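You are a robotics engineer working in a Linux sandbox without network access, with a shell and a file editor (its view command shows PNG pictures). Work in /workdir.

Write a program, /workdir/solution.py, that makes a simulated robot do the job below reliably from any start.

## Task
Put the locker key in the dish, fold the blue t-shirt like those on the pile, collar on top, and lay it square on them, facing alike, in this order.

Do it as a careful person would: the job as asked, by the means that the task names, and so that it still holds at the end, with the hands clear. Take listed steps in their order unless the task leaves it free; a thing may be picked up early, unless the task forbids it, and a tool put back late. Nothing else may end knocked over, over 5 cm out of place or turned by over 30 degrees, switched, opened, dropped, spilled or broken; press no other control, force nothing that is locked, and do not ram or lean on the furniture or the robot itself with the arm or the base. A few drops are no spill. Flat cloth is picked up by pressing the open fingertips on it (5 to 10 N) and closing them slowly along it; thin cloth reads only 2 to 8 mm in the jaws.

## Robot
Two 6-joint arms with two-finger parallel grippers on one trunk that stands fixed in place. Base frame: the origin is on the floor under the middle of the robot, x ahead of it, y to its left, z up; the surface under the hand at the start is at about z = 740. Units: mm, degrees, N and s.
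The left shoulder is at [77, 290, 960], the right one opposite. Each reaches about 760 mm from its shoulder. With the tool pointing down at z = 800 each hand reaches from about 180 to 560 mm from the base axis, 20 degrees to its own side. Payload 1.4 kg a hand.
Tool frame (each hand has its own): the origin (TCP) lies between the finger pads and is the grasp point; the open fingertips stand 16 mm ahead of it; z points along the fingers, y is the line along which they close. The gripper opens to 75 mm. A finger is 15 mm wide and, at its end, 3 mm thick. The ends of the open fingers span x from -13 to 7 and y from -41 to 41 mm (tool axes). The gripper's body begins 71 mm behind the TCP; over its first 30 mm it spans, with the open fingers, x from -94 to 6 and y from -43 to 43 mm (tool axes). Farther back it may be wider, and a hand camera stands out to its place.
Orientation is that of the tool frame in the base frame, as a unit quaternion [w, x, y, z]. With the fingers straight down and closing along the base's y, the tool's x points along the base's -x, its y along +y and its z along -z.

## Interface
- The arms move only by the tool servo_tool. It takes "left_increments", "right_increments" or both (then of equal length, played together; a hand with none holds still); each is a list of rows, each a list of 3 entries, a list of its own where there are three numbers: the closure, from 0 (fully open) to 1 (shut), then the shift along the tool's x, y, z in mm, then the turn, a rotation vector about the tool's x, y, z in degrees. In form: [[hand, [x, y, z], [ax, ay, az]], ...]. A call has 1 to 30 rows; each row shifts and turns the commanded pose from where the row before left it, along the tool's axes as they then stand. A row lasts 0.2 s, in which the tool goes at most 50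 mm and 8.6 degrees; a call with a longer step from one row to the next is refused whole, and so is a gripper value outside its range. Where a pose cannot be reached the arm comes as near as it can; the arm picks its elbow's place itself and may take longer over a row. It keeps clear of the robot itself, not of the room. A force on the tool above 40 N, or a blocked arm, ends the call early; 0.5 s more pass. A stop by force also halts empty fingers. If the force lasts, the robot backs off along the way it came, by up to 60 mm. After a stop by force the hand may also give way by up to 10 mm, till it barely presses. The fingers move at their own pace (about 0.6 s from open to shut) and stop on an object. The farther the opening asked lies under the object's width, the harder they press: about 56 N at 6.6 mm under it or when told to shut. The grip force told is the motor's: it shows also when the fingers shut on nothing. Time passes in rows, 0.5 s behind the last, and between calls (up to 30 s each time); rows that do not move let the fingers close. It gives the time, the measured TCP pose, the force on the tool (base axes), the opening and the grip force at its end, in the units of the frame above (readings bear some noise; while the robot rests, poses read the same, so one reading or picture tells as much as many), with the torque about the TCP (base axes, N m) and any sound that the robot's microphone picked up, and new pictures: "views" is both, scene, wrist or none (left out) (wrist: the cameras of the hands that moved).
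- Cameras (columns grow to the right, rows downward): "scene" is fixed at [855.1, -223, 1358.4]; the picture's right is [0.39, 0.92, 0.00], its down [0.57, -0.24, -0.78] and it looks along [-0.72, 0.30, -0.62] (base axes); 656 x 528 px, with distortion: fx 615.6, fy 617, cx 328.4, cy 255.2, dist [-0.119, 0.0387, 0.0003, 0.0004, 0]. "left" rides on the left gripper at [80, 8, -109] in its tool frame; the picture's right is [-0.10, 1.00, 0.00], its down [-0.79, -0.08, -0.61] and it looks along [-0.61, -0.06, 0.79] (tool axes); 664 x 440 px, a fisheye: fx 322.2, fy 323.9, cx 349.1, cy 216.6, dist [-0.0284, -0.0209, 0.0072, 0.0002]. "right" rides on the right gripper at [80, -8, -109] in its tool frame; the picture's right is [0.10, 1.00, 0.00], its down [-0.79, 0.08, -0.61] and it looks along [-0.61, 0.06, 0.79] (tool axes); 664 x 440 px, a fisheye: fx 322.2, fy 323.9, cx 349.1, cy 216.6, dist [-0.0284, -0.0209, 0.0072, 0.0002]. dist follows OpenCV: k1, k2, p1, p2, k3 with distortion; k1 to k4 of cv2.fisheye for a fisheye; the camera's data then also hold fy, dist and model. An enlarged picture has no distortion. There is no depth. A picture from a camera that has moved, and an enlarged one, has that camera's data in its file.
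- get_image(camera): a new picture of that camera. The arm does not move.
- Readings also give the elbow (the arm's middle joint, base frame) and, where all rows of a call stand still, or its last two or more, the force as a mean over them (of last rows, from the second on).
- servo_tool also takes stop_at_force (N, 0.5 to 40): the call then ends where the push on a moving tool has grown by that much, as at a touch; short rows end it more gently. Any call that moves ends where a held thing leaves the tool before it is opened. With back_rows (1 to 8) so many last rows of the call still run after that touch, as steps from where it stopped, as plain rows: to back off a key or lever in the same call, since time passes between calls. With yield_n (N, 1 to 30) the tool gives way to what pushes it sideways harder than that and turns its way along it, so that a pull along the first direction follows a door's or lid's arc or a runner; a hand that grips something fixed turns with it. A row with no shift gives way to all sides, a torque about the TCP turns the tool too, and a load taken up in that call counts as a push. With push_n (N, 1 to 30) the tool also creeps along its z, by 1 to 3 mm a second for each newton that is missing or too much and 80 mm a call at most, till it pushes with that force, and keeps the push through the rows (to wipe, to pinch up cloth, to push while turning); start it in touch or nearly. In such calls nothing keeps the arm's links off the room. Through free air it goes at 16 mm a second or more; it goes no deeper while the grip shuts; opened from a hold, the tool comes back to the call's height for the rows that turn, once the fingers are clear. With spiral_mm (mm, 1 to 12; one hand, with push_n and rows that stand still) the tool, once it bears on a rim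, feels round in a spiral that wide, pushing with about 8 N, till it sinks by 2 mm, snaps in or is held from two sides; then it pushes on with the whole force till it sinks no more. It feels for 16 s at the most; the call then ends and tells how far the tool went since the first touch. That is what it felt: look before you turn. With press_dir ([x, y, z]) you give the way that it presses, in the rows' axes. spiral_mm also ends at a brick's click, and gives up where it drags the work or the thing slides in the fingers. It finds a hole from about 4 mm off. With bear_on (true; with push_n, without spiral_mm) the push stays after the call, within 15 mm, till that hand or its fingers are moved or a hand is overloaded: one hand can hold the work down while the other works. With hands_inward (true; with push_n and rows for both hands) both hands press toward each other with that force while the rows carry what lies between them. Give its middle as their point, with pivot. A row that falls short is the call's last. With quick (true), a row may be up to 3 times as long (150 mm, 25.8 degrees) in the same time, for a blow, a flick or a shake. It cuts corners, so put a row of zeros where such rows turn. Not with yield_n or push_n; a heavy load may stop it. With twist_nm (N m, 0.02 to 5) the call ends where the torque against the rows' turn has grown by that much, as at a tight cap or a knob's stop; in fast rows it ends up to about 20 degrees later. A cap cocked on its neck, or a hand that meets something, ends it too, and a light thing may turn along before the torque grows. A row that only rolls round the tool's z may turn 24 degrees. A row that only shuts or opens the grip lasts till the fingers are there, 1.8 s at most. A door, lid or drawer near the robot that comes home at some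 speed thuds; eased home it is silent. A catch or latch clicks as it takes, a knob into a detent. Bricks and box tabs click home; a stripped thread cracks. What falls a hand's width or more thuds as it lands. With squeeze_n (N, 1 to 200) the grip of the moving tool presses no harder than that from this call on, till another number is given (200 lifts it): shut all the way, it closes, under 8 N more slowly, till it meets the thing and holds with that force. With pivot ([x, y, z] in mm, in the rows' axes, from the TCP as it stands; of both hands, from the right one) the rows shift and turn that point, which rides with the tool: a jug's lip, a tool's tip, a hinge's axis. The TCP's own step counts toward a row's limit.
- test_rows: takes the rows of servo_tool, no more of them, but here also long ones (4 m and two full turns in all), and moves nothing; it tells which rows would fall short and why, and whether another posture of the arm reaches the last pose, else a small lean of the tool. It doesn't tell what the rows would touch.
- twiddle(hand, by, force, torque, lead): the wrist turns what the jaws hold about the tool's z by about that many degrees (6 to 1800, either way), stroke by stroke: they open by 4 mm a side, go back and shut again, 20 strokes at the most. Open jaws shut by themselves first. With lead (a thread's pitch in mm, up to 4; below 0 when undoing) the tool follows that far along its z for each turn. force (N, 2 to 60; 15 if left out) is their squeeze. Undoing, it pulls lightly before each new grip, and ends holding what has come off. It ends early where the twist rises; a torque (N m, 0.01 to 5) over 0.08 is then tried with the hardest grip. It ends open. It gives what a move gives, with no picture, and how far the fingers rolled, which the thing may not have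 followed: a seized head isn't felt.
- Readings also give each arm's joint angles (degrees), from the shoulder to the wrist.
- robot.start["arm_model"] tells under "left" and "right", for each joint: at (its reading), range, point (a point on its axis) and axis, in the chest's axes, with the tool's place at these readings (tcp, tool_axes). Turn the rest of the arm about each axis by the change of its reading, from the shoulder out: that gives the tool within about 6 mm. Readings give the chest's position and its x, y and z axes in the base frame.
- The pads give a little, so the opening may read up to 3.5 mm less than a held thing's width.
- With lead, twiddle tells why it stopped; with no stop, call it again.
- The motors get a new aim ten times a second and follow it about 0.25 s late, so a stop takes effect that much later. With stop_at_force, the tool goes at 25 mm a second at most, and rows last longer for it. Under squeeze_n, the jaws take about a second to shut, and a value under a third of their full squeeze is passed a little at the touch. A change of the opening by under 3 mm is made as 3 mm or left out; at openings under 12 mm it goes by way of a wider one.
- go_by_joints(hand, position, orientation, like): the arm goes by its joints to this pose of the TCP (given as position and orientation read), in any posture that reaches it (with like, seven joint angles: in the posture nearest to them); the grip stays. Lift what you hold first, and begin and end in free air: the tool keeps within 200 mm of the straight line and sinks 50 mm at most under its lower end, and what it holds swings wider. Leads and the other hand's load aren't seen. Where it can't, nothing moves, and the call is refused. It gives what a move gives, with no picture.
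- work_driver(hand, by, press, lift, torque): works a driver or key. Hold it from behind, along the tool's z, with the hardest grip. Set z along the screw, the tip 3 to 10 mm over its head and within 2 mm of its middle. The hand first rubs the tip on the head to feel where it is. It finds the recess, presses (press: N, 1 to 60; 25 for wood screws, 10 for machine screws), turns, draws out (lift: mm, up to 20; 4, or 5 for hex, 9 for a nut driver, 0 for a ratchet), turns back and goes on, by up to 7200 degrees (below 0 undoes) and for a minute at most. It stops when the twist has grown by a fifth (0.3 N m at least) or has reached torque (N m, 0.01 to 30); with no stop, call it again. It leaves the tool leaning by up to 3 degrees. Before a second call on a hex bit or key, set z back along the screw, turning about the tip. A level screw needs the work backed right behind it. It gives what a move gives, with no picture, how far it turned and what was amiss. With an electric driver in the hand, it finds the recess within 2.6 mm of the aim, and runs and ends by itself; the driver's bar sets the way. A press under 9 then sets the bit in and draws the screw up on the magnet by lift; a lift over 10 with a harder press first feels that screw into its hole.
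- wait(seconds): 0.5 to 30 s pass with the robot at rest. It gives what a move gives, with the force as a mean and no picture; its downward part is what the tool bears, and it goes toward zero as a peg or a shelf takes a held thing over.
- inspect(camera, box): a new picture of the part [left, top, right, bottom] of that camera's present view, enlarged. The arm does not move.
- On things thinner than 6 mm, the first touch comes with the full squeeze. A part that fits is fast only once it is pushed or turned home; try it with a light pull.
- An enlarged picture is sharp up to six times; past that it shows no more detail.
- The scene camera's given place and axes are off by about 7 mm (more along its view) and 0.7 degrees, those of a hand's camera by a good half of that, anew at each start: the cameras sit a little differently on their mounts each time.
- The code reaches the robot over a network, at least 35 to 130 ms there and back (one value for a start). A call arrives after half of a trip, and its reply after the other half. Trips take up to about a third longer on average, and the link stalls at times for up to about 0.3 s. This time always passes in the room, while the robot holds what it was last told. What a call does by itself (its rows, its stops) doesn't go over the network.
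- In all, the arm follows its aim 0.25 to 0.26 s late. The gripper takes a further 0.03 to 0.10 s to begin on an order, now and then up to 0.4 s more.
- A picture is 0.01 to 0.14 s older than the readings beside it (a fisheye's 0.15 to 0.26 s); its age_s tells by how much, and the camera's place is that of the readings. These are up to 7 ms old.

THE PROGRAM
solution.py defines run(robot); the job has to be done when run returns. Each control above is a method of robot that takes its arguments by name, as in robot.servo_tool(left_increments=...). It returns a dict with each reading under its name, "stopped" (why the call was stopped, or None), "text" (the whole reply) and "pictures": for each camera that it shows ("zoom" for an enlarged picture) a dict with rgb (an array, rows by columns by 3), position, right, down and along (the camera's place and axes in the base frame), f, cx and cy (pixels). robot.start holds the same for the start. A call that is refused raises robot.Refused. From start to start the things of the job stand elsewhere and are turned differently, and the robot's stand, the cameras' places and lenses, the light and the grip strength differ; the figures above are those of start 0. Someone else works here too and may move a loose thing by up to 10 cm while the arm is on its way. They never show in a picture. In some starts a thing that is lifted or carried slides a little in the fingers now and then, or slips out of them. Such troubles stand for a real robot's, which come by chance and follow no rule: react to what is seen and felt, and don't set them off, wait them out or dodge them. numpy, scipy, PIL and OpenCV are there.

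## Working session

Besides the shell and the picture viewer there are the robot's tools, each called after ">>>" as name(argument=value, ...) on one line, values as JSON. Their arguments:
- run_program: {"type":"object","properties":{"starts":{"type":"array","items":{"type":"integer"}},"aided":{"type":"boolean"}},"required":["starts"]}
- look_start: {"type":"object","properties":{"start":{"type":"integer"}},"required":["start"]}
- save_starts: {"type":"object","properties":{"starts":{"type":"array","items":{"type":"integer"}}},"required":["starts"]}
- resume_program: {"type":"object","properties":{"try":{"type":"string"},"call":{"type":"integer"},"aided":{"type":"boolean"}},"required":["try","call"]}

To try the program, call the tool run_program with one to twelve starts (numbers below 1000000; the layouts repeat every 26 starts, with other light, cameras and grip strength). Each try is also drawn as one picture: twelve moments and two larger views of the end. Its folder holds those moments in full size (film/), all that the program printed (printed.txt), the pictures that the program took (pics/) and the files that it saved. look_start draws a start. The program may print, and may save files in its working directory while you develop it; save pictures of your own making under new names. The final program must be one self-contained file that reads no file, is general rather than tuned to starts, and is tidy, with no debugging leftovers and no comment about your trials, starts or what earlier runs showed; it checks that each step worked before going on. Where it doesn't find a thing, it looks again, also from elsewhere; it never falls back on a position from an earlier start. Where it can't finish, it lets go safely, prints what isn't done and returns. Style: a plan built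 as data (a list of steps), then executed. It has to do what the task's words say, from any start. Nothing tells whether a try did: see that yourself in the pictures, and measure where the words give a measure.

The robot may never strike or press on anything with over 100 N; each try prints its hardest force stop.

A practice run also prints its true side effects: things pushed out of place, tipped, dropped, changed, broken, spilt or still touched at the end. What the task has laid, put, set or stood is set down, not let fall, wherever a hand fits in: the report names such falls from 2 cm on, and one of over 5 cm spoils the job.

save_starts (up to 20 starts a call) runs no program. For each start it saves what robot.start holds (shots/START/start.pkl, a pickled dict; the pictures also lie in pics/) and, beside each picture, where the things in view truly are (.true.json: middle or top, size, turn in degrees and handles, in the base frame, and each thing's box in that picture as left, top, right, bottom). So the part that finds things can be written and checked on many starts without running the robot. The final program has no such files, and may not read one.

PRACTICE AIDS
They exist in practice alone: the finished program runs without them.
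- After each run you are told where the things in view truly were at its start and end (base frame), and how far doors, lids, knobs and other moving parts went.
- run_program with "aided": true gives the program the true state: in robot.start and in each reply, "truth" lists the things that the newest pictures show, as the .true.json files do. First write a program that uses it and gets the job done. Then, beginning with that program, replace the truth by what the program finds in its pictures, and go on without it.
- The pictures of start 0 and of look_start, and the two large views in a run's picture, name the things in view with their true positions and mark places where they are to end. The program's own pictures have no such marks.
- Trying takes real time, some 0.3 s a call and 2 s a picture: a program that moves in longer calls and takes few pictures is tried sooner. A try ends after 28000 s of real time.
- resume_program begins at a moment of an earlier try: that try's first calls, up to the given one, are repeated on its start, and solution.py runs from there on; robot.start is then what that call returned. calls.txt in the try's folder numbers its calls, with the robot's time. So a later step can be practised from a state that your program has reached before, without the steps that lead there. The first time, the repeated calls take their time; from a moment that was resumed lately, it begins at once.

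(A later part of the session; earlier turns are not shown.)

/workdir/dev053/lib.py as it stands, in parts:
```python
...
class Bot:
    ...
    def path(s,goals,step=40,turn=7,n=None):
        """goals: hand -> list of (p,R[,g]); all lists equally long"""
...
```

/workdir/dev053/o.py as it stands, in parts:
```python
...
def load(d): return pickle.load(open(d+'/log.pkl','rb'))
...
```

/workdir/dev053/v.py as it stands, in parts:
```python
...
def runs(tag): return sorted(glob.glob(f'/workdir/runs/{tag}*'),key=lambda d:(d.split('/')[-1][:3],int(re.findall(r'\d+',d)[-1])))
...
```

```bash
cd /workdir && cat dev/see.py dev/cal.py dev/shape.py dev/push.py dev/dbg.py dev/e9.py
```

```text
# ---------------------------------------------------------------- pictures
FINGERS = np.array([[250, 160], [284, 160], [292, 315], [420, 315], [414, 156], [450, 156],
                    [590, 320], [530, 440], [170, 440], [120, 320]])


class View:
    """A hand camera's picture, placed by the arm's joint angles and their offsets."""

    def __init__(self, reply, hand, offsets=np.zeros(6)):
        self.hand, self.camera = hand, reply['pictures'][hand]
        c = self.camera
        self.rgb, self.read_at = c['rgb'], np.array(c['position'], float)
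        self.read_axes = np.c_[c['right'], c['down'], c['along']]
        self.lens = np.array([[c['f'], 0, c['cx']], [0, c['fy'], c['cy']], [0, 0, 1.]]), np.array(c['dist'], float)
        self.jacobian = jacobian(hand, joints(reply, hand), self.read_at)
        self.free = np.ones(self.rgb.shape[:2], 'u1')
        cv2.fillPoly(self.free, [FINGERS], 0)
        shut = int(1.15 * (75 - reply[hand + '_finger_gap']))
        if shut > 3:
            cv2.rectangle(self.free, (250, 156), (292 + shut, 440), 0, -1)
            cv2.rectangle(self.free, (414 - shut, 156), (450, 440), 0, -1)
        self.place(offsets)

    def place(self, offsets):
        d = self.jacobian @ np.radians(offsets)
        self.at, self.axes = self.read_at + 1000 * d[:3], Rot.from_rotvec(d[3:]).as_matrix() @ self.read_axes

    def pixels(self, points):
        (K, k), d = self.lens, (points - self.at) @ self.axes
        r = np.hypot(d[..., 0], d[..., 1]) + 1e-9
        a = np.arctan2(r, d[..., 2])
        s = a * np.polyval(np.r_[k[::-1], 1], a * a) / r
        return np.where(a < 1.05, K[0, 0] * d[..., 0] * s + K[0, 2], -9).astype('f4'), \
            (K[1, 1] * d[..., 1] * s + K[1, 2]).astype('f4')

    def rays(self, pixels):
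        n = cv2.fisheye.undistortPoints(np.asarray(pixels, float).reshape(-1, 1, 2), *self.lens)[:, 0]
        n = np.c_[n, np.ones(len(n))]
        return n / np.linalg.norm(n, axis=1, keepdims=True)

    def ground(self, pixels, z=TABLE):
        d = self.rays(pixels) @ self.axes.T
        return self.at + d * ((z - self.at[2]) / d[:, 2])[:, None]

    def sample(self, image, points):
        return cv2.remap(image, *self.pixels(points), cv2.INTER_LINEAR)

    @functools.cache
    def colours(self):
        """The picture's colours as fractions of the table's."""
        rgb = cv2.GaussianBlur(self.rgb, (0, 0), .8).astype('f4') + 2
        grey = rgb.mean(2)
        return rgb / np.median(rgb[(grey > .85 * np.percentile(grey[self.free > 0], 93)) & (self.free > 0)], 0)

    def cloth(self):
        c = self.colours()
        return (c[..., 2] > 1.25 * c[..., 0]) & (c.mean(2) < .7) | self.stripe()

    def stripe(self):
        r, g, b = np.moveaxis(self.colours(), 2, 0)
        return (r - b > .14) & (r > 1.2 * b) & (g - b > .2 * (r - b))

    def dark(self):
        c = self.colours()
        return (c[..., 2] < 1.25 * c[..., 0]) & (c.max(2) < .45)


def grid(box, pitch, z):
    """Points at height z over (x0, x1, y0, y1), laid out as a picture with the far left corner first."""
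    x, y = np.meshgrid(np.arange(box[1], box[0], -pitch), np.arange(box[3], box[2], -pitch), indexing='ij')
    return np.dstack([x, y, np.full(x.shape, z)])


def blobs(mask):
    """The connected parts of a mask, the largest first."""
    n, labels, stats, _ = cv2.connectedComponentsWithStats(mask.astype('u1'))
    return [labels == k + 1 for k in np.argsort(-stats[1:, cv2.CC_STAT_AREA])[:8]]


def knob_pixel(view):
    """Where the key's red knob is in the picture, or None."""
    c = view.colours()
    red = (c[..., 0] > 1.9 * c[..., 1]) & (c[..., 0] > 1.9 * c[..., 2]) & (c[..., 1] < 1.35 * c[..., 2]) \
        & (c[..., 0] > .2) & (view.free > 0)
    for blob in blobs(cv2.morphologyEx(red.astype('u1'), cv2.MORPH_CLOSE, np.ones((5, 5)))):
        hull = cv2.convexHull(cv2.findNonZero(blob.astype('u1')))
        m = cv2.moments(hull)
        if m['m00'] < 40 or not view.free[cv2.dilate(blob.astype('u1'), np.ones((5, 5))) > 0].all():
            continue
        pixel = vec(m['m10'], m['m01']) / m['m00']
        width = 2 * np.sqrt(m['m00'] / np.pi) * norm(view.ground(pixel, TABLE + 12)[0] - view.at) / view.lens[0][0, 0]
        if 22 < width < 46:
            return pixel


Fit = namedtuple('Fit', 'at angle score')


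class Map:
    """A top view of one kind of thing, by the nearest camera: 1 where it is, -1 where it is not, 0 where none sees."""
    BOX, PITCH = (120, 980, -860, 780), 2.

    def __init__(self, views, kind=View.cloth, height=3., solid=False):
        points = grid(self.BOX, self.PITCH, TABLE + height)
        self.points, self.value = points, np.zeros(points.shape[:2], 'f4')
        nearest = np.full(self.value.shape, np.inf)
        for w in views:
            distance = np.linalg.norm(points - w.at, axis=2)
            seen = (w.sample(w.free.astype('f4'), points) > .99) & (distance < nearest)
            mask = kind(w).astype('f4')
            value = w.sample(mask, points)
            if solid:       # the sides of a block show beside its top; its foot tells them apart
                value = np.minimum(value, w.sample(mask, points - height * Z))
            self.value[seen], nearest[seen] = 2 * value[seen] - 1, distance[seen]

    def cell(self, p):
        return np.stack([self.BOX[3] - p[..., 1], self.BOX[1] - p[..., 0]], -1) / self.PITCH

    def inside(self, polygon):
        return cv2.fillPoly(np.zeros(self.value.shape, 'u1'), [np.rint(self.cell(polygon)).astype('i4')], 1) > 0

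    def extent(self, start, angle, limit, width=16.):
        """How far the thing reaches from a point along a heading."""
        steps = np.arange(0, limit, 1.)
        points = start + steps[:, None, None] * toward(angle) + span(0, width / 2)[:, None] * toward(angle + 90)
        value = cv2.remap(self.value, *np.moveaxis(self.cell(points), 2, 0).astype('f4'), cv2.INTER_LINEAR).mean(1)
        return steps[np.argmax(np.cumsum(np.where(value > 0, .5, 1) * value))]

    def fit(self, outline, near, radius, angles, band=9):
        """Where, and how turned, a piece of outline (the thing on its left) fits best; the score is 1 at most."""
        line = np.vstack([np.linspace(a, b, int(norm(np.subtract(b, a))) + 1) for a, b in zip(outline, outline[1:])])
        inward = np.gradient(line, axis=0) @ [[0, 1], [-1, 0]]
        inward /= np.linalg.norm(inward, axis=1, keepdims=True) + 1e-9
        depth = np.arange(-band + .5, band)
        probes = np.pad((line + depth[:, None, None] * inward).reshape(-1, 2), ((0, 0), (0, 1)))
        weight = np.repeat(np.sign(depth), len(line)) / len(probes)
        k, r = int(np.linalg.norm(probes, axis=1).max() / self.PITCH) + 2, int(radius / self.PITCH)
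        u, v = np.rint(self.cell(near)).astype(int)
        patch = cv2.warpAffine(self.value, vec([1, 0, k + r - u], [0, 1, k + r - v]), (2 * (k + r) + 1,) * 2)
        best = Fit(level(near), 0., -1.)
        for angle in angles:
            kernel = np.zeros((2 * k + 1,) * 2, 'f4')
            np.add.at(kernel, tuple(np.rint(k - (probes @ rot(Z, angle).T)[:, :2] / self.PITCH).astype(int).T), weight)
            _, score, _, (du, dv) = cv2.minMaxLoc(cv2.matchTemplate(patch, kernel, cv2.TM_CCORR))
            if score > best.score:
                best = Fit(vec(self.BOX[1] - (v + dv - r) * self.PITCH, self.BOX[3] - (u + du - r) * self.PITCH, TABLE),
                           float(angle), score)
        return best


def placed(fit, x, y):
    """The point (x, y) of a fitted thing, on the table."""
    return fit.at + x * toward(fit.angle) + y * toward(fit.angle + 90)


def rectangle(length, width):
    return [(length / 2 * i, width / 2 * j) for i, j in ((1, 1), (-1, 1), (-1, -1), (1, -1), (1, 1))]


def span(middle, half, step=2.):
    return middle + np.arange(-half, half + .01, step)


# ---------------------------------------------------------------- finding the joints' offsets
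OFFSET_SPREAD = vec(.35, .35, .35, 2.5, 2.5, 2.5) # degrees, fixed for a run
JOINT_PLAY = vec(.1, .1, .1, .5, .4, 1.)          # degrees, from picture to picture


def features(view):
    u, v = view.pixels(grid((150, 950, -800, 700), 1.5, TABLE + 15))
    grey = (255 * np.clip(view.colours().mean(2) / 1.15, 0, 1) ** .6).astype('u1')
    usable = cv2.erode(cv2.remap(view.free, u, v, cv2.INTER_NEAREST), np.ones((13, 13)))
    points, marks = cv2.SIFT_create(1200, contrastThreshold=.008).detectAndCompute(
        cv2.remap(grey, u, v, cv2.INTER_LINEAR), usable)
    p = np.array([k.pt for k in points], 'f4').reshape(-1, 2)
    if len(p) < 8:
        return None
    return p, marks, view.rays(np.hstack([cv2.remap(m, p[:, :1], p[:, 1:], cv2.INTER_LINEAR) for m in (u, v)]))


def matches(views):
    found, pairs = [features(w) for w in views], []
    for a, b in itertools.combinations(range(len(views)), 2):
        if found[a] is None or found[b] is None:
            continue
        (pa, ma, ra), (pb, mb, rb) = found[a], found[b]
        ij = [(m.queryIdx, m.trainIdx) for m, n in cv2.BFMatcher().knnMatch(ma, mb, k=2)
              if m.distance < .8 * n.distance and norm(pa[m.queryIdx] - pb[m.trainIdx]) < 90]
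        if len(ij) >= 8:
            i, j = np.array(ij).T
            good = cv2.estimateAffine2D(pa[i], pb[j], ransacReprojThreshold=20.)[1]
            if good is not None and good.sum() >= 6:
                pairs += [(a, b, ra[m], rb[n]) for m, n in np.array(ij)[good[:, 0] > 0][:100]]
    return pairs


def calibrate(views):
    """The joint offsets of both arms with which the pictures agree about the things on the table."""
    pairs = matches(views)
    if len(pairs) < 40:
        raise Trouble('the pictures have too little in common')
    ia, ib, ra, rb = (np.array(c) for c in zip(*pairs))
    band = vec(TABLE - 10, TABLE + 75)

    def errors(x):
        x = x.reshape(-1, 6)
        for w, play in zip(views, x[2:]):
            w.place(x[HANDS.index(w.hand)] * OFFSET_SPREAD + play * JOINT_PLAY)
        axes, at = np.array([w.axes for w in views]), np.array([w.at for w in views])
        a, b = np.einsum('nij,nj->ni', axes[ia], ra), np.einsum('nij,nj->ni', axes[ib], rb)
        d, ab = at[ib] - at[ia], (a * b).sum(1)
        far, near = ((at[ia, 2, None] - band) / np.maximum(-a[:, 2:], .05)).T
        t = np.clip(((d * a).sum(1) - ab * (d * b).sum(1)) / np.maximum(1 - ab * ab, 1e-6), near, far)
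        seen = a * t[:, None] - d
        return 320 * (seen / np.linalg.norm(seen, axis=1, keepdims=True) - b)

    x = np.zeros(6 * (2 + len(views)))
    for soft in (30, 20, 10, 5, 3, 2, 1.5, 1.5):
        e = errors(x)
        weight = 1 / (1 + (e * e).sum(1, keepdims=True) / soft ** 2) / max(1.5, soft / 4)
        J = np.array([((errors(x + 1e-3 * d) - e) * weight).ravel() * 1e3 for d in np.eye(len(x))]).T
        x = x - np.linalg.solve(J.T @ J + np.eye(len(x)), J.T @ (e * weight).ravel() + x)
    errors(x)
    return {h: x[6 * i:6 * i + 6] * OFFSET_SPREAD for i, h in enumerate(HANDS)}


# ---------------------------------------------------------------- outlines (x toward the collar, y to the left)
NEAR_HEM_CORNER = [(0, 80), (0, 0), (80, 0)]
FAR_HEM_CORNER = [(45, 0), (0, 0), (0, -140)]
HALF_NECKLINE = [(0, 0), (2, 45), (8, 60), (18, 69), (8, 78), (0, 100)]
NECKLINE = [(x, -y) for x, y in HALF_NECKLINE[:0:-1]] + HALF_NECKLINE
LENGTH, WIDTH = 352., 272.              # of a folded shirt
HALF_BODY = 243.                        # of the shirt laid flat
STRIPE_TO_MIDDLE, STRIPE_TO_NECK, STRIPE_TO_WAIST, STRIPE_TO_HEM = 47., 198., 133., 440.
REAR_INSET, FORE_INSET = 139., 135.     # from the shirt's middle line to where it is held for a side fold
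DISH = rectangle(110, 110)


def table_edge(views):
    """The x of the table's near edge."""
    points = grid((140, 420, -300, 300), 2., TABLE)
    rises = []
    for w in views:
        shade = np.where(w.sample(w.free, points) > 0, w.sample(w.colours().min(2), points), np.nan)
        rises.append(np.clip(shade[:-4] - shade[4:], -.15, .15))
    return points[2 + np.argmax(np.nansum(np.hstack(rises), 1)), 0, 0]


def find_dish(views):
    return Map(views, View.dark, 14.).fit(DISH, vec(440, 350, 0), 290, span(0, 45, 6))


def free_spot(views, front):
    """A bare place on the table that both hands reach."""
    cloth = Map(views)
    room = cv2.distanceTransform((cloth.value < 0).astype('u1'), cv2.DIST_L2, 3) * cloth.PITCH
    free = cloth.points[(room > 52) & (cloth.points[..., 0] > front + 42) & (cloth.points[..., 1] < 100)]
    if not len(free):
        raise Trouble('there is no bare place to pass the key')
    return level(free[np.argmin(np.linalg.norm(free - vec(60, 300, TABLE), axis=1))])


def find_key(views):
    """The middle of the key's knob, from one picture or more, or None."""
    seen = [(w, p) for w, p in ((w, knob_pixel(w)) for w in views) if p is not None]
    if not seen:
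        return None
    guesses = [np.array([w.ground(p, TABLE + h)[0] for w, p in seen]) for h in np.arange(12, 80, 2.)]
    return min(guesses, key=lambda g: g.std(0).sum() + .08 * g[0, 2]).mean(0)


def blade_heading(view, knob):
    """The way that the key's blade points: the darkest grey spoke round the knob."""
    angles = np.arange(0, 360, 5.)
    ring = np.array([[knob - 6 * Z + r * toward(a) for r in range(26, 38, 2)] for a in angles])
    shade = np.where(view.sample(view.cloth().astype('u1') | ~view.free & 1, ring) > 0, 1,
                     view.sample(view.colours().max(2), ring)).mean(1)
    return angles[np.argmax(np.minimum(np.roll(shade, 4), np.roll(shade, -4)) - shade)]


def find_stripe(views, near, angle, height=4., shortest=140.):
    """The middle of the stripe on a shirt's chest and the way to the collar; None unless all of it shows."""
    top = Map(views, View.stripe, height)
    mask = (top.value > 0) & (np.linalg.norm(top.points - level(near), axis=2) < 260)
    parts = blobs(cv2.dilate(mask.astype('u1'), np.ones((15, 15))))
    points = top.points[parts[0] & mask] if parts else []
    if len(points) < 60:
        return None
    along = np.linalg.svd(points - points.mean(0), full_matrices=False)[2][0]
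    ends = np.percentile((points - points.mean(0)) @ along, [1, 99])
    if np.ptp(ends) < shortest:
        return None
    return Fit(level(points.mean(0) + ends.mean() * along), angle + wrap(heading(along) + 90 - angle, 180), np.ptp(ends))


def borders(views, pile, height):
    """How far the cloth at a pile reaches from its middle: to the back, the right, the front and the left."""
    top = Map(views, height=height, solid=True)
    mask = (top.value > 0) & (np.linalg.norm(top.points - pile.at, axis=2) < LENGTH)
    parts = blobs(cv2.morphologyEx(mask.astype('u1'), cv2.MORPH_OPEN, np.ones((3, 3))))
    if not parts:
        raise Trouble('the pile is not in sight')
    points = ((top.points[parts[0]] - pile.at) @ rot(Z, pile.angle))[:, :2]
    return np.r_[-points.min(0), points.max(0)]


# ---------------------------------------------------------------- sliding the pile (points of the table as complex numbers)
FRICTION_RADIUS = 120.
TOP_LEVER = .5              # pressing on top draws the middle of the friction toward the fingers
SWERVE = 14.                # mm for each radian by which a pile that turns rolls off the fingertips
STAND_OFF = 40.
PUSH_HEIGHT = 8.            # of the fingertips over the table, so that they meet the lowest shirt
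HAND_HULL = np.array([(x, y * (3 + 22 * t), 16 - 87 * t) for t in (0, .3, .5, .75, 1) for x in (7, -13 - 65 * t) for y in (-1, 1)]
                     + [(x, y * 50, -71) for x in (-94, 6) for y in (-1, 1)]
                     + [(x, y * 28, z) for x, z in ((58, -90), (102, -90), (102, -130)) for y in (-1, 1)])
Push = namedtuple('Push', 'point way lever amount')


def flat(p):
    return p[0] + 1j * p[1]


def slid(push):
    """How the pile's middle shifts, in the pile's own axes, and how it turns under (arrays of) pushes."""
    turn = push.amount * push.lever * (np.conj(push.point) * push.way).imag / FRICTION_RADIUS ** 2
    return (1 - push.lever) * push.point * (1 - np.exp(1j * turn)) \
        + push.way * push.amount * np.exp(.5j * turn) * np.sinc(turn / 2 / np.pi), turn


def next_pushes(pile, goal, nearest, leftmost, from_top, in_vain):
    """Worthwhile pushes by the right hand, ranked by how well they and up to two more bring the pile to the goal.

    Where a push was in vain, that spot is left out and the pushes on its side go deeper.
    """
    a, b = LENGTH / 2, WIDTH / 2
    rim = [(-a + 1j * y, np.exp(1j * slant)) for y in np.linspace(35 - b, b - 35, 5) for slant in (-.35, 0, .35)] \
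        + [(x + side * b - 3j, -side) for side in (1j, -1j) for x in np.linspace(48 - a, a - 82, 7)]
    spots = [(point, way, 1.) for point, way in rim if all(point != push.point for push in in_vain)]
    if from_top:
        spots = [(x, np.exp(1j * np.radians(k)), TOP_LEVER) for x in (50 - a, 0, a - 65) for k in range(0, 360, 15)]
    amounts = np.geomspace(12, 230 if from_top else 130, 10 if from_top else 14)
    pushes = Push(*(np.array(c) for c in zip(*[(*s, d) for s in spots for d in amounts])))
    shift, turn = slid(pushes)
    shift = shift + (not from_top) * 1j * pushes.way * turn * SWERVE
    base, corners = flat((60, -300)), [x * a + 1j * y * b for x in (-1, 1) for y in (-1, 1)]

    def missed_by(at, angle):     # no push on its side brings the pile back from too far ahead
        return np.hypot(abs(at - flat(goal.at)), (130 if from_top else 80) * (angle - np.radians(goal.angle))) \
            + (not from_top) * np.maximum(at.real - goal.at[0], 0)

    def outcome(at, angle, effort):
        at, angle, effort = at[:, None], angle[:, None], effort[:, None]
        axis, end, end_axis = np.exp(1j * angle), at + np.exp(1j * angle) * shift, np.exp(1j * (angle + turn))
        bad = (end.real < nearest) | (np.max([(end + end_axis * c).imag for c in corners], 0) > leftmost) | (abs(turn) > (.9 if from_top else .6))
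        for middle, ax in ((at, axis), (end, end_axis)):    # pushing toward the arm's base, the hand has less reach
            arm = middle + ax * pushes.point - base
            inward = (not from_top) * abs(np.angle(ax * pushes.way / arm, deg=True))
            bad = bad | (abs(arm) > np.minimum(660, 884 - 2.6 * inward)) \
                | ((arm - (not from_top) * STAND_OFF * ax * pushes.way).real < 200)
        miss = missed_by(end, angle + turn)
        return end, angle + turn, effort + 5 + .04 * pushes.amount + .1 * miss + 1e3 * bad, miss

    states, first = (vec(1) * flat(pile.at), np.radians([pile.angle]), vec(0)), None
    best, idle = np.full(len(shift), np.inf), missed_by(*states[:2])[0]
    for _ in range(3):
        *states, miss = outcome(*states)
        cost = states[2] + miss
        first = np.broadcast_to(np.arange(len(shift)) if first is None else first[:, None], cost.shape)
        np.minimum.at(best, first, cost)
        keep = np.argsort(cost, None)[:900]
        states, first = [s.ravel()[keep] for s in states], first.ravel()[keep]
    ranked = [Push(*(c[k] for c in pushes)) for k in np.argsort(best)[:30] if best[k] < idle + 4]
    return [p._replace(amount=p.amount + 10 * sum(abs(p.way - v.way) < 1 for v in in_vain)) for p in ranked]


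def push_path(pile, push, pitch):
    """The places that the fingertips pass, the heading of the push at each, and the pile as it then stands."""
    axis = np.exp(1j * np.radians(pile.angle))
    shift, turn = slid(push)
    rows = int(max(push.amount, abs(shift + (np.exp(1j * turn) - 1) * push.point)) / pitch) + 2
    shift, turn = slid(push._replace(amount=np.linspace(0, push.amount, rows)))
    points = flat(pile.at) + axis * (shift + np.exp(1j * turn) * push.point)
    piles = [pile._replace(at=level(pile.at + vec(s.real, s.imag, 0)), angle=pile.angle + np.degrees(t))
             for s, t in zip(axis * shift, turn)]
    return [vec(p.real, p.imag, TABLE) for p in points], pile.angle + np.degrees(np.angle(push.way) + turn), piles


def room_for_hand(pile, way):
    """How far the hand stays from a shirt that lies on the pile while the fingertips touch the pile."""
    p, R = tool_pose(way.tip, way.roll, way.lean)
    u, v, h = ((p + HAND_HULL @ R.T - pile.at) @ rot(Z, pile.angle)).T
    aside = np.maximum(abs(u) - LENGTH / 2, abs(v) - WIDTH / 2)
    room = np.maximum(aside - aside[:4].min(), h - 85)[4:] * 30 / h[4:].clip(30, 50)
    return min(room.min(), 2 * (h[4:].min() - 20), 9 * inverse('right', p, R)[1] - 18)


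def side_push(pile, push):
    """Way points for a push on the side of the pile, in the hand's roomiest pose, and that room."""
    points, headings, piles = push_path(pile, push, 22)

    def way(k, roll, lean):
        ahead, roll = toward(headings[k]), roll + headings[k] - headings.mean()
        tip = points[k] + (PUSH_HEIGHT + 4) * Z - 6 * ahead
        return Way(tip, roll, 1., reaching('right', tip, roll, lean * ahead, spare=11.))

    def room(pose):
        return min(room_for_hand(piles[k], way(k, *pose)) for k in (0, -1))
    pose = max(itertools.product(span(bearing('right', points[len(points) // 2]), 100, 10), (8, 14, 20)),
               key=lambda pose: min(room(pose), 8) - .3 * pose[1])
    ways = [way(k, *pose) for k in range(len(points))]
    return [ways[0]._replace(tip=ways[0].tip - k * STAND_OFF * toward(headings[0])) for k in (1, .5)] + ways, room(pose)

# DEVBLOCK
import pickle, os, time
np.set_printoptions(precision=1,suppress=True,linewidth=160)
T0=[time.time()]
def dbg(*a):
    with open('dbg.txt','a') as f: print(*a,file=f)
def note(s):
    r=s.now; r['cmd']=dict(s.command); r['offsets']=s.offsets; s.log.append(r)
    out=f"#{len(s.log)-1} t={r['t']} ({time.time()-T0[0]:.0f}s) {''.join(k[0] for k in r.get('pictures',{}))}"; T0[0]=time.time()
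    for h in HANDS:
        p,R=s.pose(h)
        out+=f" | {h[0]} {p.round().astype(int)} e{(p-s.command[h][0]).round().astype(int)} F{np.round(r[h+'_contact_force']).astype(int)} g{r[h+'_finger_gap']}"
    dbg(out, r['stopped'] or '', [l for l in r['text'].split('\n') if not l.startswith(('t:','left_','right_','chest','left joints','right joints'))] or '')
def save(s): pickle.dump(s.log,open('log.pkl','wb'))
def variant(): return int(os.getcwd().split('start')[-1].split('_')[0])//26
def truth(s,name='blue t-shirt'):
    for r in s.log[::-1]:
        for t in r.get('truth',[]):
            if t['name']==name and 'centre' in t: return t
# ENDDEV

def zoom(job):
    job.arms.move(right=CORNERS['right'])
    c=job.arms.robot.get_image(camera='scene')['pictures']['scene']
    P=np.array([placed(job.pile,x,y)+z*Z for x in (-190,190) for y in (-150,150) for z in (0,70)])
    d=(P-c['position'])@np.c_[c['right'],c['down'],c['along']]; uv=d[:,:2]/d[:,2:]; uv=uv*(1-.1*(uv*uv).sum(1,keepdims=True))*c['f']+[c['cx'],c['cy']]
    (u,v),(w,h)=(uv.min(0)+uv.max(0))/2,np.ptp(uv,axis=0); r=max(w/2,h/2*1.23)
    try: cv2.imwrite('zoom.png',job.arms.robot.inspect(camera='scene',box=[max(0,int(u-r)),max(0,int(v-r/1.23)),min(655,int(u+r)),min(527,int(v+r/1.23))])['pictures']['zoom']['rgb'][...,::-1])
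    except Exception as e: dbg('zoomfail',e)
```

```bash
cd /workdir && cat dev/tr.py dev/en.py dev/s.py; cat /tmp/lf.py /tmp/lr.py; cat /tmp/tri.py
```

```text
import sys; sys.path.insert(0,'/workdir/dev')
from o import *
def nums(l): return [float(x) for x in re.findall(r'-?\d+\.?\d*(?:e-?\d+)?',re.sub(r'np\.float\d+','',l))]
def shirt(log,n):
    for r in log[n::-1][:3]:
        for t in r.get('truth',[]):
            if t['name']=='blue t-shirt': return t
def upper(log,n):
    for r in log[n::-1]:
        for t in r.get('truth',[]):
            if t['name'].startswith('folded') and t['centre'][2]>760:
                f=Fit(level(t['centre']),wrap(t['yaw']+90+30,180)-30,1); return f._replace(at=placed(f,*SHIFT))
SHIFT=(0,0)
def loc(fit,p): return ((np.array(p)-fit.at)@rot(Z,fit.angle)).round().astype(int).tolist()
def j(x): return str(x).replace(' ','').replace('],[',' ').replace('[','').replace(']','')
if __name__=='__main__':
  for d in runs(sys.argv[1]):
    log=load(d); pile=None; name=d.split('start')[-1]
    for l in open(d+'/dbg.txt'):
        if l[0]=='#': n=int(l[1:].split()[0])
        if l.startswith('mark'):
            v=nums(l); m=Fit(vec(v[0],v[1],740),v[3],1); pile=upper(log,n)
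            if 'm' in sys.argv[2]: print(name,'mark',loc(pile,m.at)[:2],round(m.angle-pile.angle,1))
        if l.startswith('=='): step=l.split()[1]
        if l.startswith('half ') and 'h' in sys.argv[2]:
            v=nums(l); s=Fit(vec(v[0],v[1],740),v[3],1); t=shirt(log,n)
            print(name,'half hem',j([loc(s,p)[:2] for p in t['own_corners'][:2]]),'neck',j(loc(s,t['neck'])[:2]),'box',j([loc(s,p)[:2] for p in t['corners'][:2]]))
        if l.startswith('lay') and 'l' in sys.argv[2] or l.startswith('laid') and 'f' in sys.argv[2] and pile:
            t=shirt(log,n)
            if t: print(name,l[:5].strip(),j([loc(pile,p)[:2] for p in t['corners']]),'| neck',j(loc(pile,t['neck'])),'| top',int(t['top_z']-779),'hem',j([loc(pile,p)[0] for p in t['own_corners'][:2]]))
            if l.startswith('laid '): pile=None
import sys; sys.path.insert(0,'/workdir/dev')
from tr import *
for d in runs(sys.argv[1]):
    log=load(d); name=d.split('start')[-1]; n=len(log)-1
    ks=[k for k in range(n,0,-1) if sum(t['name'].startswith('folded') and t['centre'][2]>760 for t in log[k].get('truth',[]))]
    k=ks[0]; t=shirt(log,k); pile=upper(log,k)
    lo=[x for r in log[::-1] for x in r.get('truth',[]) if x['name'].startswith('folded') and x['centre'][2]<760][0]
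    print(name,'end',n-k,j([loc(pile,p)[:2] for p in t['corners']]),'| neck',j(loc(pile,t['neck'])),'| top',int(t['top_z']-779),'lower',j(loc(pile,lo['centre'])[:2]),round(wrap(lo['yaw']+90-pile.angle,180)))
import sys; sys.path.insert(0,'/workdir/dev')
from o import *
pat=sys.argv[2]
def short(l):
    l=re.sub(r'np\.float\d+\(([^)]*)\)',r'\1',l); l=re.sub(r'array\(|, 740\. *\]\)|[a-z_]+=|Fit|Shape|\[','',l)
    l=re.sub(r'-?\d+\.\d+',lambda m:('%.2f' if abs(float(m[0]))<1 else '%.0f')%float(m[0]),l); return re.sub(r'[ ,]+',' ',l.replace('. ',' ').replace('.,',' ')).strip()
for d in runs(sys.argv[1]):
    print(d.split('start')[-1],' ; '.join(short(l)[:260] for l in open(d+'/dbg.txt') if re.search(pat,l)))
import sys; sys.path.insert(0,'/workdir/dev')
from tr import *
rows=[]
for tag in sys.argv[1].split(','):
  for d in runs(tag):
    log=load(d); D={}
    for l in open(d+'/dbg.txt'):
        if l[0]=='#': n=int(l[1:].split()[0])
        for k in ('half ','close','reach','inward','mark','laid ','laid0','survey'):
            if l.startswith(k) and k not in D: D[k]=(n,nums(l))
        if l.startswith('gaps'): gaps=nums(l)
        if l.startswith('choice'): ch=nums(l)
        if l.startswith('sight'): D.setdefault('sight',[]).append(nums(l))
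    pile=upper(log,D['mark'][0]); t=shirt(log,D['laid '][0]); c=np.array([loc(pile,p)[:2] for p in t['corners']])
    C={k:c[np.argmax(c@v)] for k,v in dict(RL=(-1,1),RR=(-1,-1),FR=(1,-1),FL=(1,1)).items()}
    cl=D['close'][1]; back,front,ang=D['reach'][1]; chest=Fit(vec(*cl[:3]),ang,1); neck=Fit(vec(*cl[5:8]),ang,1); inward=D['inward'][1][0]
    ahead=min(165,front-22,440-2*back-28); rear=placed(chest,12-back,inward-139); fore=placed(neck,ahead-198,-135); line=heading(fore-rear)
    off=log[-1]['offsets']; n=D['half '][0]; top=Map([View(log[n],h,off[h]) for h in HANDS],height=6.)
    st=Fit(vec(*D['half '][1][:3]),line,1); h=shirt(log,n); oc=np.array(h['own_corners']); nf=Fit(level(h['neck']),line,1)
    f=dict(run=int(d.split('/')[-1][:3]),st=int(d[-4:]),inw=inward,skew=heading(neck.at-chest.at)-D['half '][1][5],lc=line-D['half '][1][5],ls=line-D['half '][1][3],back=back,front=front,ahead=ahead,gl=gaps[0],gr=gaps[1],leanL=ch[1],leanR=ch[3],
      bL=top.extent(placed(st,0,135),line+180,200),bR=top.extent(placed(st,0,-135),line+180,200),bLL=top.extent(placed(st,0,200),line+180,200),fL=top.extent(placed(st,0,135),line,260),fR=top.extent(placed(st,0,-135),line,260),
      eL=top.extent(placed(st,-90,0),line+90,300),sl=top.extent(placed(st,110,0),line+90,400),hemL=loc(nf,oc[0])[0],hemR=loc(nf,oc[1])[0],apart=norm(fore-rear),px=pile.at[0],py=pile.at[1],pa=pile.angle,
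      mx=loc(pile,vec(*D['mark'][1][:3]))[0],my=loc(pile,vec(*D['mark'][1][:3]))[1],ma=np.mean([D['mark'][1][3]]+[s[3] for s in D['sight']])-pile.angle,
      nx=loc(pile,t['neck'])[0],ny=loc(pile,t['neck'])[1],top=t['top_z']-779)
    for k,v in C.items(): f[k+'x'],f[k+'y']=v
    rows.append(f)
pickle.dump(rows,open('/tmp/lf.pkl','wb'))
import numpy as np, itertools, pickle
np.set_printoptions(precision=2,suppress=True,linewidth=160)
O=pickle.load(open('/tmp/lf.pkl','rb')); C={k:np.array([o[k] for o in O],float) for k in O[0]}; n=len(O)
for k in ('RLx','RRx','FLx','FRx','nx'): C[k]+=4*(C['run']==52)
for k in ('RLy','FLy'): C[k]-=7*(C['run']==52)
C['bd']=C['bL']-C['bR']; C['fd']=C['fL']-C['fR']
def loo(t,fs):
    A=np.c_[np.ones(n),*[C[f]-C[f].mean() for f in fs]]; b=np.linalg.lstsq(A,C[t],rcond=None)[0]; H=A@np.linalg.pinv(A); e=(C[t]-A@b)/(1-np.diag(H)); return e.std(),b
F='inw skew lc ls back front ahead gl gr leanL leanR bL bR bLL fL fR eL sl hemL hemR apart px py pa ma bd fd'.split()
print({f:(int(C[f].mean()),round(float(C[f].std()),1)) for f in F})
for t in 'RLx RLy RRx RRy FLx FLy FRx FRy nx ny top'.split():
    s=''
    for k in (1,2,3):
        e,fs=min((loo(t,fs)[0],fs) for fs in itertools.combinations(F,k)); s+=' | %.1f %s'%(e,' '.join('%s%+.2f'%x for x in zip(fs,loo(t,fs)[1][1:])))
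    print(t,C[t].mean().round(),C[t].std().round(1),s)
import sys; sys.path.insert(0,'/workdir/dev')
from o import *
ims=[];lab=[]; D=runs(sys.argv[1])
for key,box in (('flat',(200,850,-190,460)),('half',(220,820,-180,420)),('laid ',(240,760,-610,-90))):
  for d in D:
    log=load(d); off=log[-1]['offsets']; r=log[index(d,key)]
    if key=='laid ': im=ortho(View(r,'right',off['right']),box,1.3,800)
    else:
        a,b=[ortho(View(r,h,off[h]),box,1.3,745) for h in HANDS]; k=a.shape[1]//2+25; im=np.hstack([a[:,:k],b[:,k:]])
    ims.append(cv2.resize(im,(400,400),interpolation=cv2.INTER_AREA)); lab.append(d[-4:]+key)
sheet(ims,len(D),min(380,1600//len(D)),lab)
```

```bash
cd /workdir && for t in 052 053 054; do python3 dev/tr.py $t f | grep -v laid0; done; for t in 053 054; do python3 dev/en.py $t; done
```

```text
1253 laid -168,137 -162,-139 145,-130 164,138 | neck 162,9,43 | top 38 hem 155,128
1254 laid -156,132 -186,-149 142,-141 175,142 | neck 169,-28,41 | top 42 hem 170,109
1255 laid -197,142 -196,-140 146,-126 140,134 | neck 158,9,41 | top 40 hem 58,76
1256 laid -158,133 -179,-125 144,-139 176,136 | neck 159,-2,42 | top 40 hem 170,122
1259 laid -183,139 -197,-146 138,-146 140,140 | neck 158,1,41 | top 36 hem 114,88
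1260 laid -173,129 -165,-132 135,-132 157,134 | neck 160,-3,42 | top 42 hem 137,124
1261 laid -182,162 -187,-134 141,-138 128,153 | neck 154,9,41 | top 39 hem 117,93
1264 laid -195,150 -194,-141 143,-129 126,137 | neck 155,-1,41 | top 36 hem 98,107
1265 laid -180,152 -172,-136 145,-140 156,148 | neck 149,6,47 | top 38 hem 135,142
1266 laid -156,131 -175,-126 136,-144 173,127 | neck 162,-19,51 | top 47 hem 155,135
1267 laid -166,146 -173,-142 132,-103 130,151 | neck 148,26,48 | top 53 hem 107,35
1276 laid -171,147 -171,-143 147,-137 146,146 | neck 162,-1,41 | top 47 hem 134,84
1249 laid -188,132 -174,-140 156,-129 140,145 | neck 158,2,41 | top 48 hem 120,60
1251 laid -186,119 -182,-156 155,-122 144,126 | neck 161,0,41 | top 38 hem 108,90
1254 laid -165,146 -174,-140 146,-139 151,147 | neck 167,-12,41 | top 40 hem 133,123
1256 laid -158,127 -170,-131 142,-144 166,122 | neck 171,-10,42 | top 47 hem 138,99
1257 laid -207,132 -151,-183 143,-138 123,137 | neck 149,7,41 | top 40 hem 88,121
1261 laid -184,136 -179,-126 156,-138 142,151 | neck 170,-1,41 | top 41 hem 118,50
1266 laid -162,128 -161,-131 159,-139 168,122 | neck 175,-3,41 | top 38 hem 115,142
1267 laid -155,131 -168,-146 154,-134 161,135 | neck 161,-3,41 | top 44 hem 154,109
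1269 laid -176,126 -186,-136 137,-149 154,122 | neck 174,-7,42 | top 39 hem 91,108
1271 laid -159,125 -175,-138 150,-142 160,129 | neck 171,-5,43 | top 42 hem 153,116
1272 laid -184,130 -175,-131 140,-138 145,129 | neck 163,1,42 | top 41 hem 111,130
1273 laid -162,132 -169,-151 160,-146 150,128 | neck 158,-11,45 | top 43 hem 121,128
1252 laid -171,118 -165,-124 149,-138 168,128 | neck 178,1,41 | top 46 hem 111,138
1254 laid -183,119 -181,-131 141,-140 145,132 | neck 168,5,41 | top 47 hem 81,99
1257 laid -186,135 -175,-159 144,-140 135,138 | neck 157,-8,41 | top 46 hem 106,120
1258 laid -179,114 -176,-142 144,-139 154,129 | neck 168,-6,41 | top 38 hem 122,118
1261 laid -204,78 -171,-125 142,-140 179,119 | neck 174,2,41 | top 46 hem 52,99
1262 laid -173,136 -175,-127 151,-126 156,149 | neck 161,9,42 | top 47 hem 151,113
1263 laid -208,127 -185,-144 143,-148 146,127 | neck 160,-8,41 | top 43 hem 25,91
1268 laid -176,156 -170,-139 145,-133 142,127 | neck 155,-2,41 | top 39 hem 131,121
1270 laid -161,115 -170,-139 134,-144 150,116 | neck 165,1,44 | top 49 hem 120,96
1273 laid -189,116 -161,-149 133,-146 152,117 | neck 164,-9,44 | top 53 hem 38,141
1274 laid -179,126 -175,-141 145,-141 150,127 | neck 166,-12,41 | top 38 hem 138,103
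1276 laid -164,115 -168,-128 135,-146 156,129 | neck 173,-5,41 | top 41 hem 140,109
1249 end 13 -186,129 -163,-148 160,-128 139,147 | neck 167,4,41 | top 49 lower 7,-2 -5
1251 end 13 144,129 -193,99 -169,-167 166,-118 | neck 167,5,41 | top 36 lower 9,-4 -5
1254 end 13 154,150 -163,143 -165,-143 156,-136 | neck 174,-8,41 | top 39 lower 12,-17 -8
1256 end 43 -155,126 -165,-131 147,-146 170,124 | neck 176,-8,42 | top 47 lower 8,-7 -5
1257 end 14 125,144 -206,123 -142,-181 158,-134 | neck 156,15,41 | top 37 lower 2,-16 -10
1261 end 13 144,155 -181,123 -162,-138 173,-133 | neck 178,3,41 | top 40 lower 3,-2 -8
1266 end 13 -162,127 -155,-131 164,-135 169,126 | neck 180,1,41 | top 39 lower 12,-12 -7
1267 end 13 -154,132 -168,-145 156,-134 161,138 | neck 165,-1,41 | top 43 lower 13,-12 -12
1269 end 13 151,126 -179,123 -181,-140 146,-142 | neck 174,-1,41 | top 39 lower 0,-22 -6
1271 end 13 165,132 -153,112 -157,-149 167,-143 | neck 183,-1,43 | top 40 lower -4,-2 -5
1272 end 13 149,130 -179,123 -166,-135 148,-139 | neck 169,1,42 | top 40 lower 3,1 -5
1273 end 14 -158,118 -153,-163 178,-143 154,128 | neck 167,-11,45 | top 44 lower -3,-3 -8
1252 end 13 174,134 -165,114 -140,-138 162,-138 | neck 188,6,41 | top 46 lower 0,-2 -3
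1254 end 13 150,135 -179,122 -176,-127 148,-136 | neck 172,9,41 | top 47 lower 9,-14 -3
1257 end 14 133,140 -188,123 -165,-170 153,-142 | neck 160,-4,41 | top 46 lower 14,-14 -8
1258 end 13 -170,109 -168,-146 153,-143 161,125 | neck 178,-9,41 | top 39 lower 1,-1 -8
1261 end 13 183,123 -200,76 -164,-128 150,-139 | neck 183,3,41 | top 46 lower 8,0 -5
1262 end 13 -170,135 -174,-130 153,-130 159,146 | neck 163,6,42 | top 46 lower 7,-3 -6
1263 end 14 143,127 -211,124 -186,-145 142,-149 | neck 159,-7,41 | top 40 lower 6,-10 -3
1268 end 14 141,133 -174,156 -165,-139 150,-127 | neck 156,5,41 | top 39 lower 15,-13 -6
1270 end 13 -162,111 -168,-143 134,-148 149,113 | neck 164,-1,43 | top 48 lower 15,-10 -2
1273 end 13 -184,110 -151,-153 144,-145 155,118 | neck 171,-7,43 | top 52 lower -4,-4 -5
1274 end 14 150,126 -178,118 -170,-147 152,-144 | neck 171,-12,41 | top 38 lower 9,1 -4
1276 end 13 153,138 -166,120 -155,-134 138,-138 | neck 173,4,41 | top 42 lower 19,-4 -2
```

```bash
cd /workdir && cat dev/o.py; ls runs/054_start1252; python3 dev/s.py 054 '^laid |^label|^drawn'
```

```text
import sys,glob,re
for f in ('base','see','cal','shape','push','dbg'): exec(open(f'/workdir/dev/{f}.py').read())
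def runs(tag):
    if '_' in tag:
        t,ns=tag.split('_',1); return [d for n in ns.split('+') for d in glob.glob(f'/workdir/runs/{t}_start{n}')]
    return sorted(glob.glob(f'/workdir/runs/{tag}*'),key=lambda d:(d.split('/')[-1][:3],int(re.findall(r'\d+',d)[-1])))
def index(d,key):
    if re.fullmatch(r'-?\d+',key): return int(key)
    m=re.fullmatch(r'(.*?)([+-]\d+)?',key); n=0
    for l in open(d+'/dbg.txt'):
        if l[0]=='#': n=int(l[1:].split()[0])
        elif l.lstrip('= ').startswith(m[1]): return n+int(m[2] or 0)
def load(d): return pickle.load(open(d+'/log.pkl','rb'))
def gam(im):
    return (255*np.clip(im/np.percentile(im.mean(2),92)*1.0,0,1)**0.65).astype('u1')
def gridp(box,res,z=745):
    XX,YY=np.meshgrid(np.arange(box[1],box[0],-res),np.arange(box[3],box[2],-res),indexing='ij'); return np.dstack([XX,YY,np.full_like(XX,z,float)])
def ortho(w,box,res=1.5,z=745):
    im=w.sample(gam(w.rgb),gridp(box,res,z))
    for x in range(200,box[1],100):
        for y in range(-900,1000,100): cv2.circle(im,(int((box[3]-y)/res),int((box[1]-x)/res)),4 if y==0 and x==500 else 2,(255,255,0),-1)
    return im
def sheet(ims,cols,width,lab):
    h=int(width*ims[0].shape[0]/ims[0].shape[1]); out=[]
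    for im,l in zip(ims,lab):
        im=cv2.resize(im,(width,h),interpolation=cv2.INTER_AREA); cv2.putText(im,l,(3,14),0,.5,(255,40,40),1,cv2.LINE_AA); out.append(im)
    while len(out)%cols: out.append(out[0]*0)
    cv2.imwrite('/workdir/view/s.png',np.vstack([np.hstack(out[i:i+cols]) for i in range(0,len(out),cols)])[...,::-1])
if __name__=='__main__':
    # o.py tag cols width box idx:cam[:r] ...
    ims=[];lab=[];box=eval(sys.argv[4])
    for tag in sys.argv[1].split(','):
      for d in runs(tag):
        try: log=load(d)
        except Exception as e: print(d,e); continue
        for spec in sys.argv[5:]:
            s=spec.split(':'); cam={'l':'left','r':'right','s':'scene'}[s[1]]
            try: r=log[index(d,s[0])]; c=r['pictures'][cam]
            except Exception: print('missing',d,spec); continue
            off=log[-1].get('offsets',{}).get(cam,np.zeros(6))
            ims.append(gam(c['rgb']) if len(s)>2 or cam=='scene' else ortho(View(r,cam,off),box)); lab.append(d.split('start')[-1]+' '+spec)
    sheet(ims,int(sys.argv[2]),int(sys.argv[3]),lab)
def drawfit(im,box,res,fit,outline,col=(255,0,0)):
    P=np.array([placed(fit,*p) for p in outline]); cv2.polylines(im,[np.rint(np.c_[box[3]-P[:,1],box[1]-P[:,0]]/res).astype('i4')],False,col,1,cv2.LINE_AA)
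calls.txt
dbg.txt
film
film.png
log.pkl
pics
printed.txt
solution.py
zoom.png
1252 drawn 12 -0.80 -1] 26 ; laid -12 31 38 12] ; label (34 -7 0 ]) 0.82 1)
1254 drawn 14 0.20 -0.20] 28 ; laid -2 5 18 12 ] ; label (44 2 0 ]) 1 1)
1257 drawn 10 2 4] 18 ; laid -0.20 44 8 12] ; label (53 6 0 ]) -4 1)
1258 drawn 17 2 1 ] 28 ; laid -14 14 29 12] ; label (42 6 0 ]) 0.22 1)
1261 drawn 31 -3 1] 38 ; laid -3 12 39 4 ] ; label (13 -0.30 0 ]) 0.03 1)
1262 drawn 18 0 5 ] 29 ; laid -14 16 8 24] ; label (44 1 0 ]) -7 1)
1263 drawn 19 -0.50 1] 30 ; laid 22 18 2 9] ; label (38 2 0 ]) -3 1)
1268 drawn 16 -3 2] 26 ; laid -13 14 1 33] ; label (50 13 0 ]) -3 1)
1270 drawn 5 2 5] 19 ; laid -9 17 23 8 ] ; label (45 -5 0 ]) -0.62 1)
1273 drawn 15 0 0.20] 18 ; laid -0.90 18 17 4] ; label (47 -2 0 ]) 1 1)
1274 drawn 12 1 2 ] 27 ; laid -12 24 20 14] ; label (51 4 0 ]) -7 1)
1276 drawn 14 -3 -1] 29 ; laid -12 21 28 12] ; label (34 9 0 ]) -0.23 1)
```

```bash
cd /workdir && python3 - <<'E'
import sys; sys.path.insert(0,'/workdir/dev')
from tr import *
d=runs('054')[0]; log=load(d)
for t in log[0]['truth']: print(t)
for r in log[::-1]:
    if any(t['name']=='blue t-shirt' for t in r.get('truth',[])):
        for t in r['truth']: print(t)
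        break
E
cat runs/054_start1252/printed.txt
```

```text
{'name': 'locker key', 'centre': [389.0, -299.0, 748.0], 'size': [58.0, 34.0, 17.0], 'yaw': 89.0, 'tilt': 0, 'foot_top_z': [740.0, 757.0]}
{'name': 'dish', 'top': [459.0, 266.0, 744.0], 'size': [94.0, 94.0], 'yaw': -112.0}
{'name': 'blue t-shirt', 'centre': [517.0, -84.0, 755.0], 'corners': [[698.0, 204.0, 742.0], [337.0, 176.0, 742.0], [504.0, -315.0, 773.0], [546.0, -310.0, 783.0]], 'top_z': 803.0, 'own_corners': [[698.0, 204.0, 742.0], [337.0, 176.0, 742.0], [422.0, -88.0, 741.0], [611.0, -69.0, 741.0]], 'lies_open': 0.39, 'neck': [503.0, -171.0, 772.0]}
{'name': 'dish', 'centre': [459.0, 266.0, 752.0], 'size': [110.0, 110.0, 25.0], 'yaw': -112.0, 'tilt': 0, 'foot_top_z': [740.0, 765.0]}
{'name': 'locker key', 'centre': [464.0, 274.0, 752.0], 'size': [58.0, 34.0, 17.0], 'yaw': 141.0, 'tilt': 0, 'foot_top_z': [744.0, 761.0]}
{'name': 'dish', 'top': [467.0, 270.0, 744.0], 'size': [94.0, 94.0], 'yaw': -112.0}
{'name': 'blue t-shirt', 'centre': [544.0, -531.0, 792.0], 'corners': [[702.0, -380.0, 797.0], [367.0, -435.0, 801.0], [418.0, -683.0, 806.0], [719.0, -651.0, 790.0]], 'top_z': 825.0, 'own_corners': [[664.0, -533.0, 781.0], [702.0, -611.0, 781.0], [593.0, -504.0, 789.0], [599.0, -578.0, 780.0]], 'lies_open': 0.29, 'neck': [729.0, -505.0, 781.0]}
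Done.
```

View /workdir/runs/054_start1252/film.png

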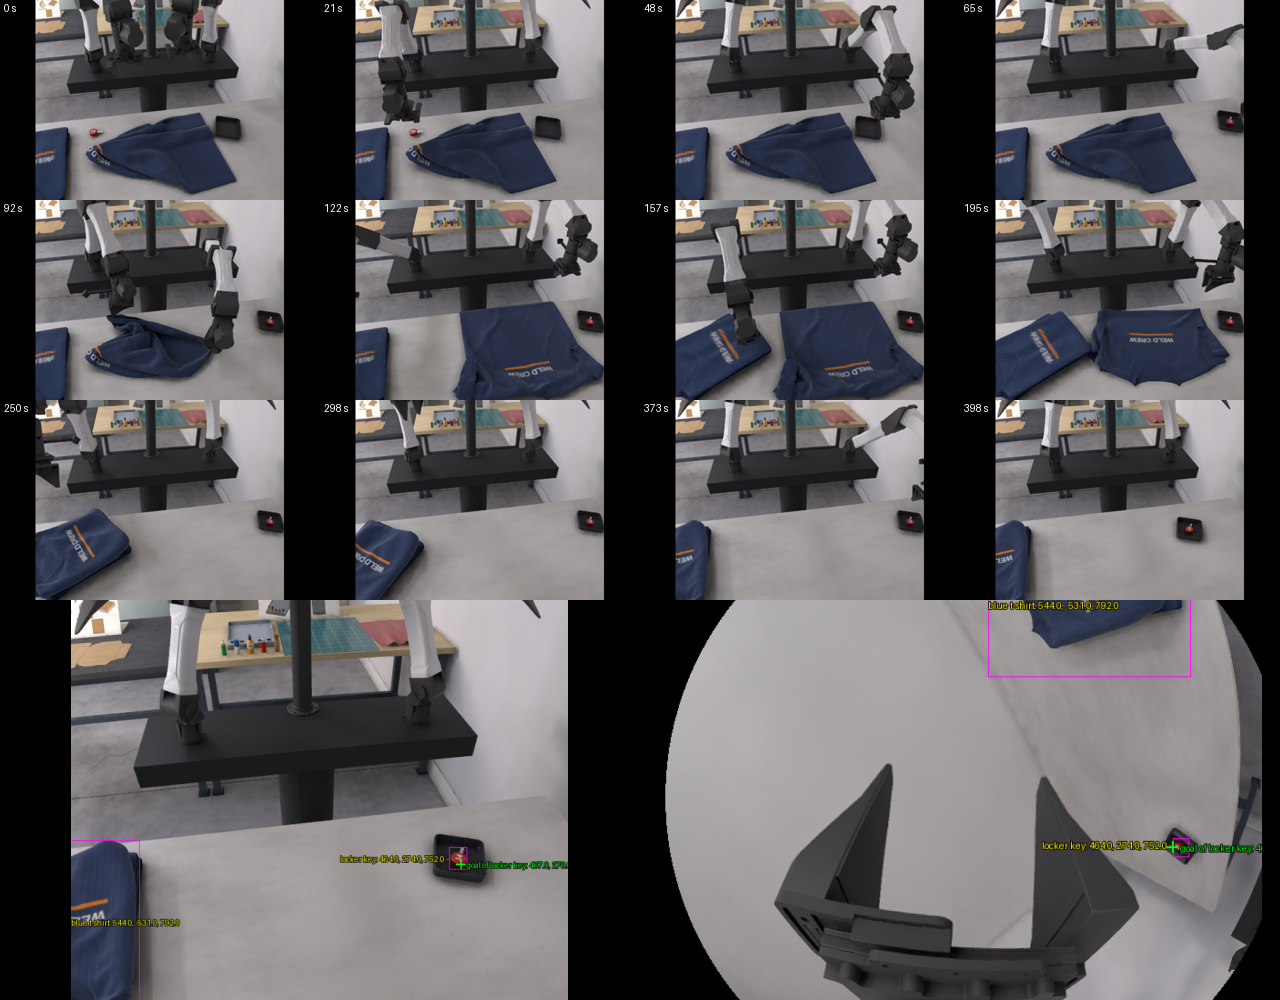

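```bash
cd /workdir && python3 - <<'E'
import sys; sys.path.insert(0,'/workdir/dev')
from tr import *
d=runs('054')[0]; log=load(d)
seen=set()
for r in log:
    for t in r.get('truth',[]):
        if t['name'].startswith('folded') and (t['name'],t['centre'][2]>760) not in seen:
            seen.add((t['name'],t['centre'][2]>760)); print(t)
E
python3 /tmp/tri.py 054_1252+1257+1261+1263; cat runs/054_start1252/calls.txt | tail -3
```

```text
{'name': 'folded blue t-shirt', 'centre': [548.0, -534.0, 769.0], 'size': [286.0, 372.0, 20.0], 'yaw': -84.0, 'tilt': 0, 'foot_top_z': [760.0, 779.0]}
{'name': 'folded blue t-shirt', 'centre': [564.0, -535.0, 749.0], 'size': [286.0, 372.0, 20.0], 'yaw': -87.0, 'tilt': 0, 'foot_top_z': [736.0, 762.0]}
152 397.8 s servo_tool
153 397.9 s get_image
154 398.0 s inspect
```

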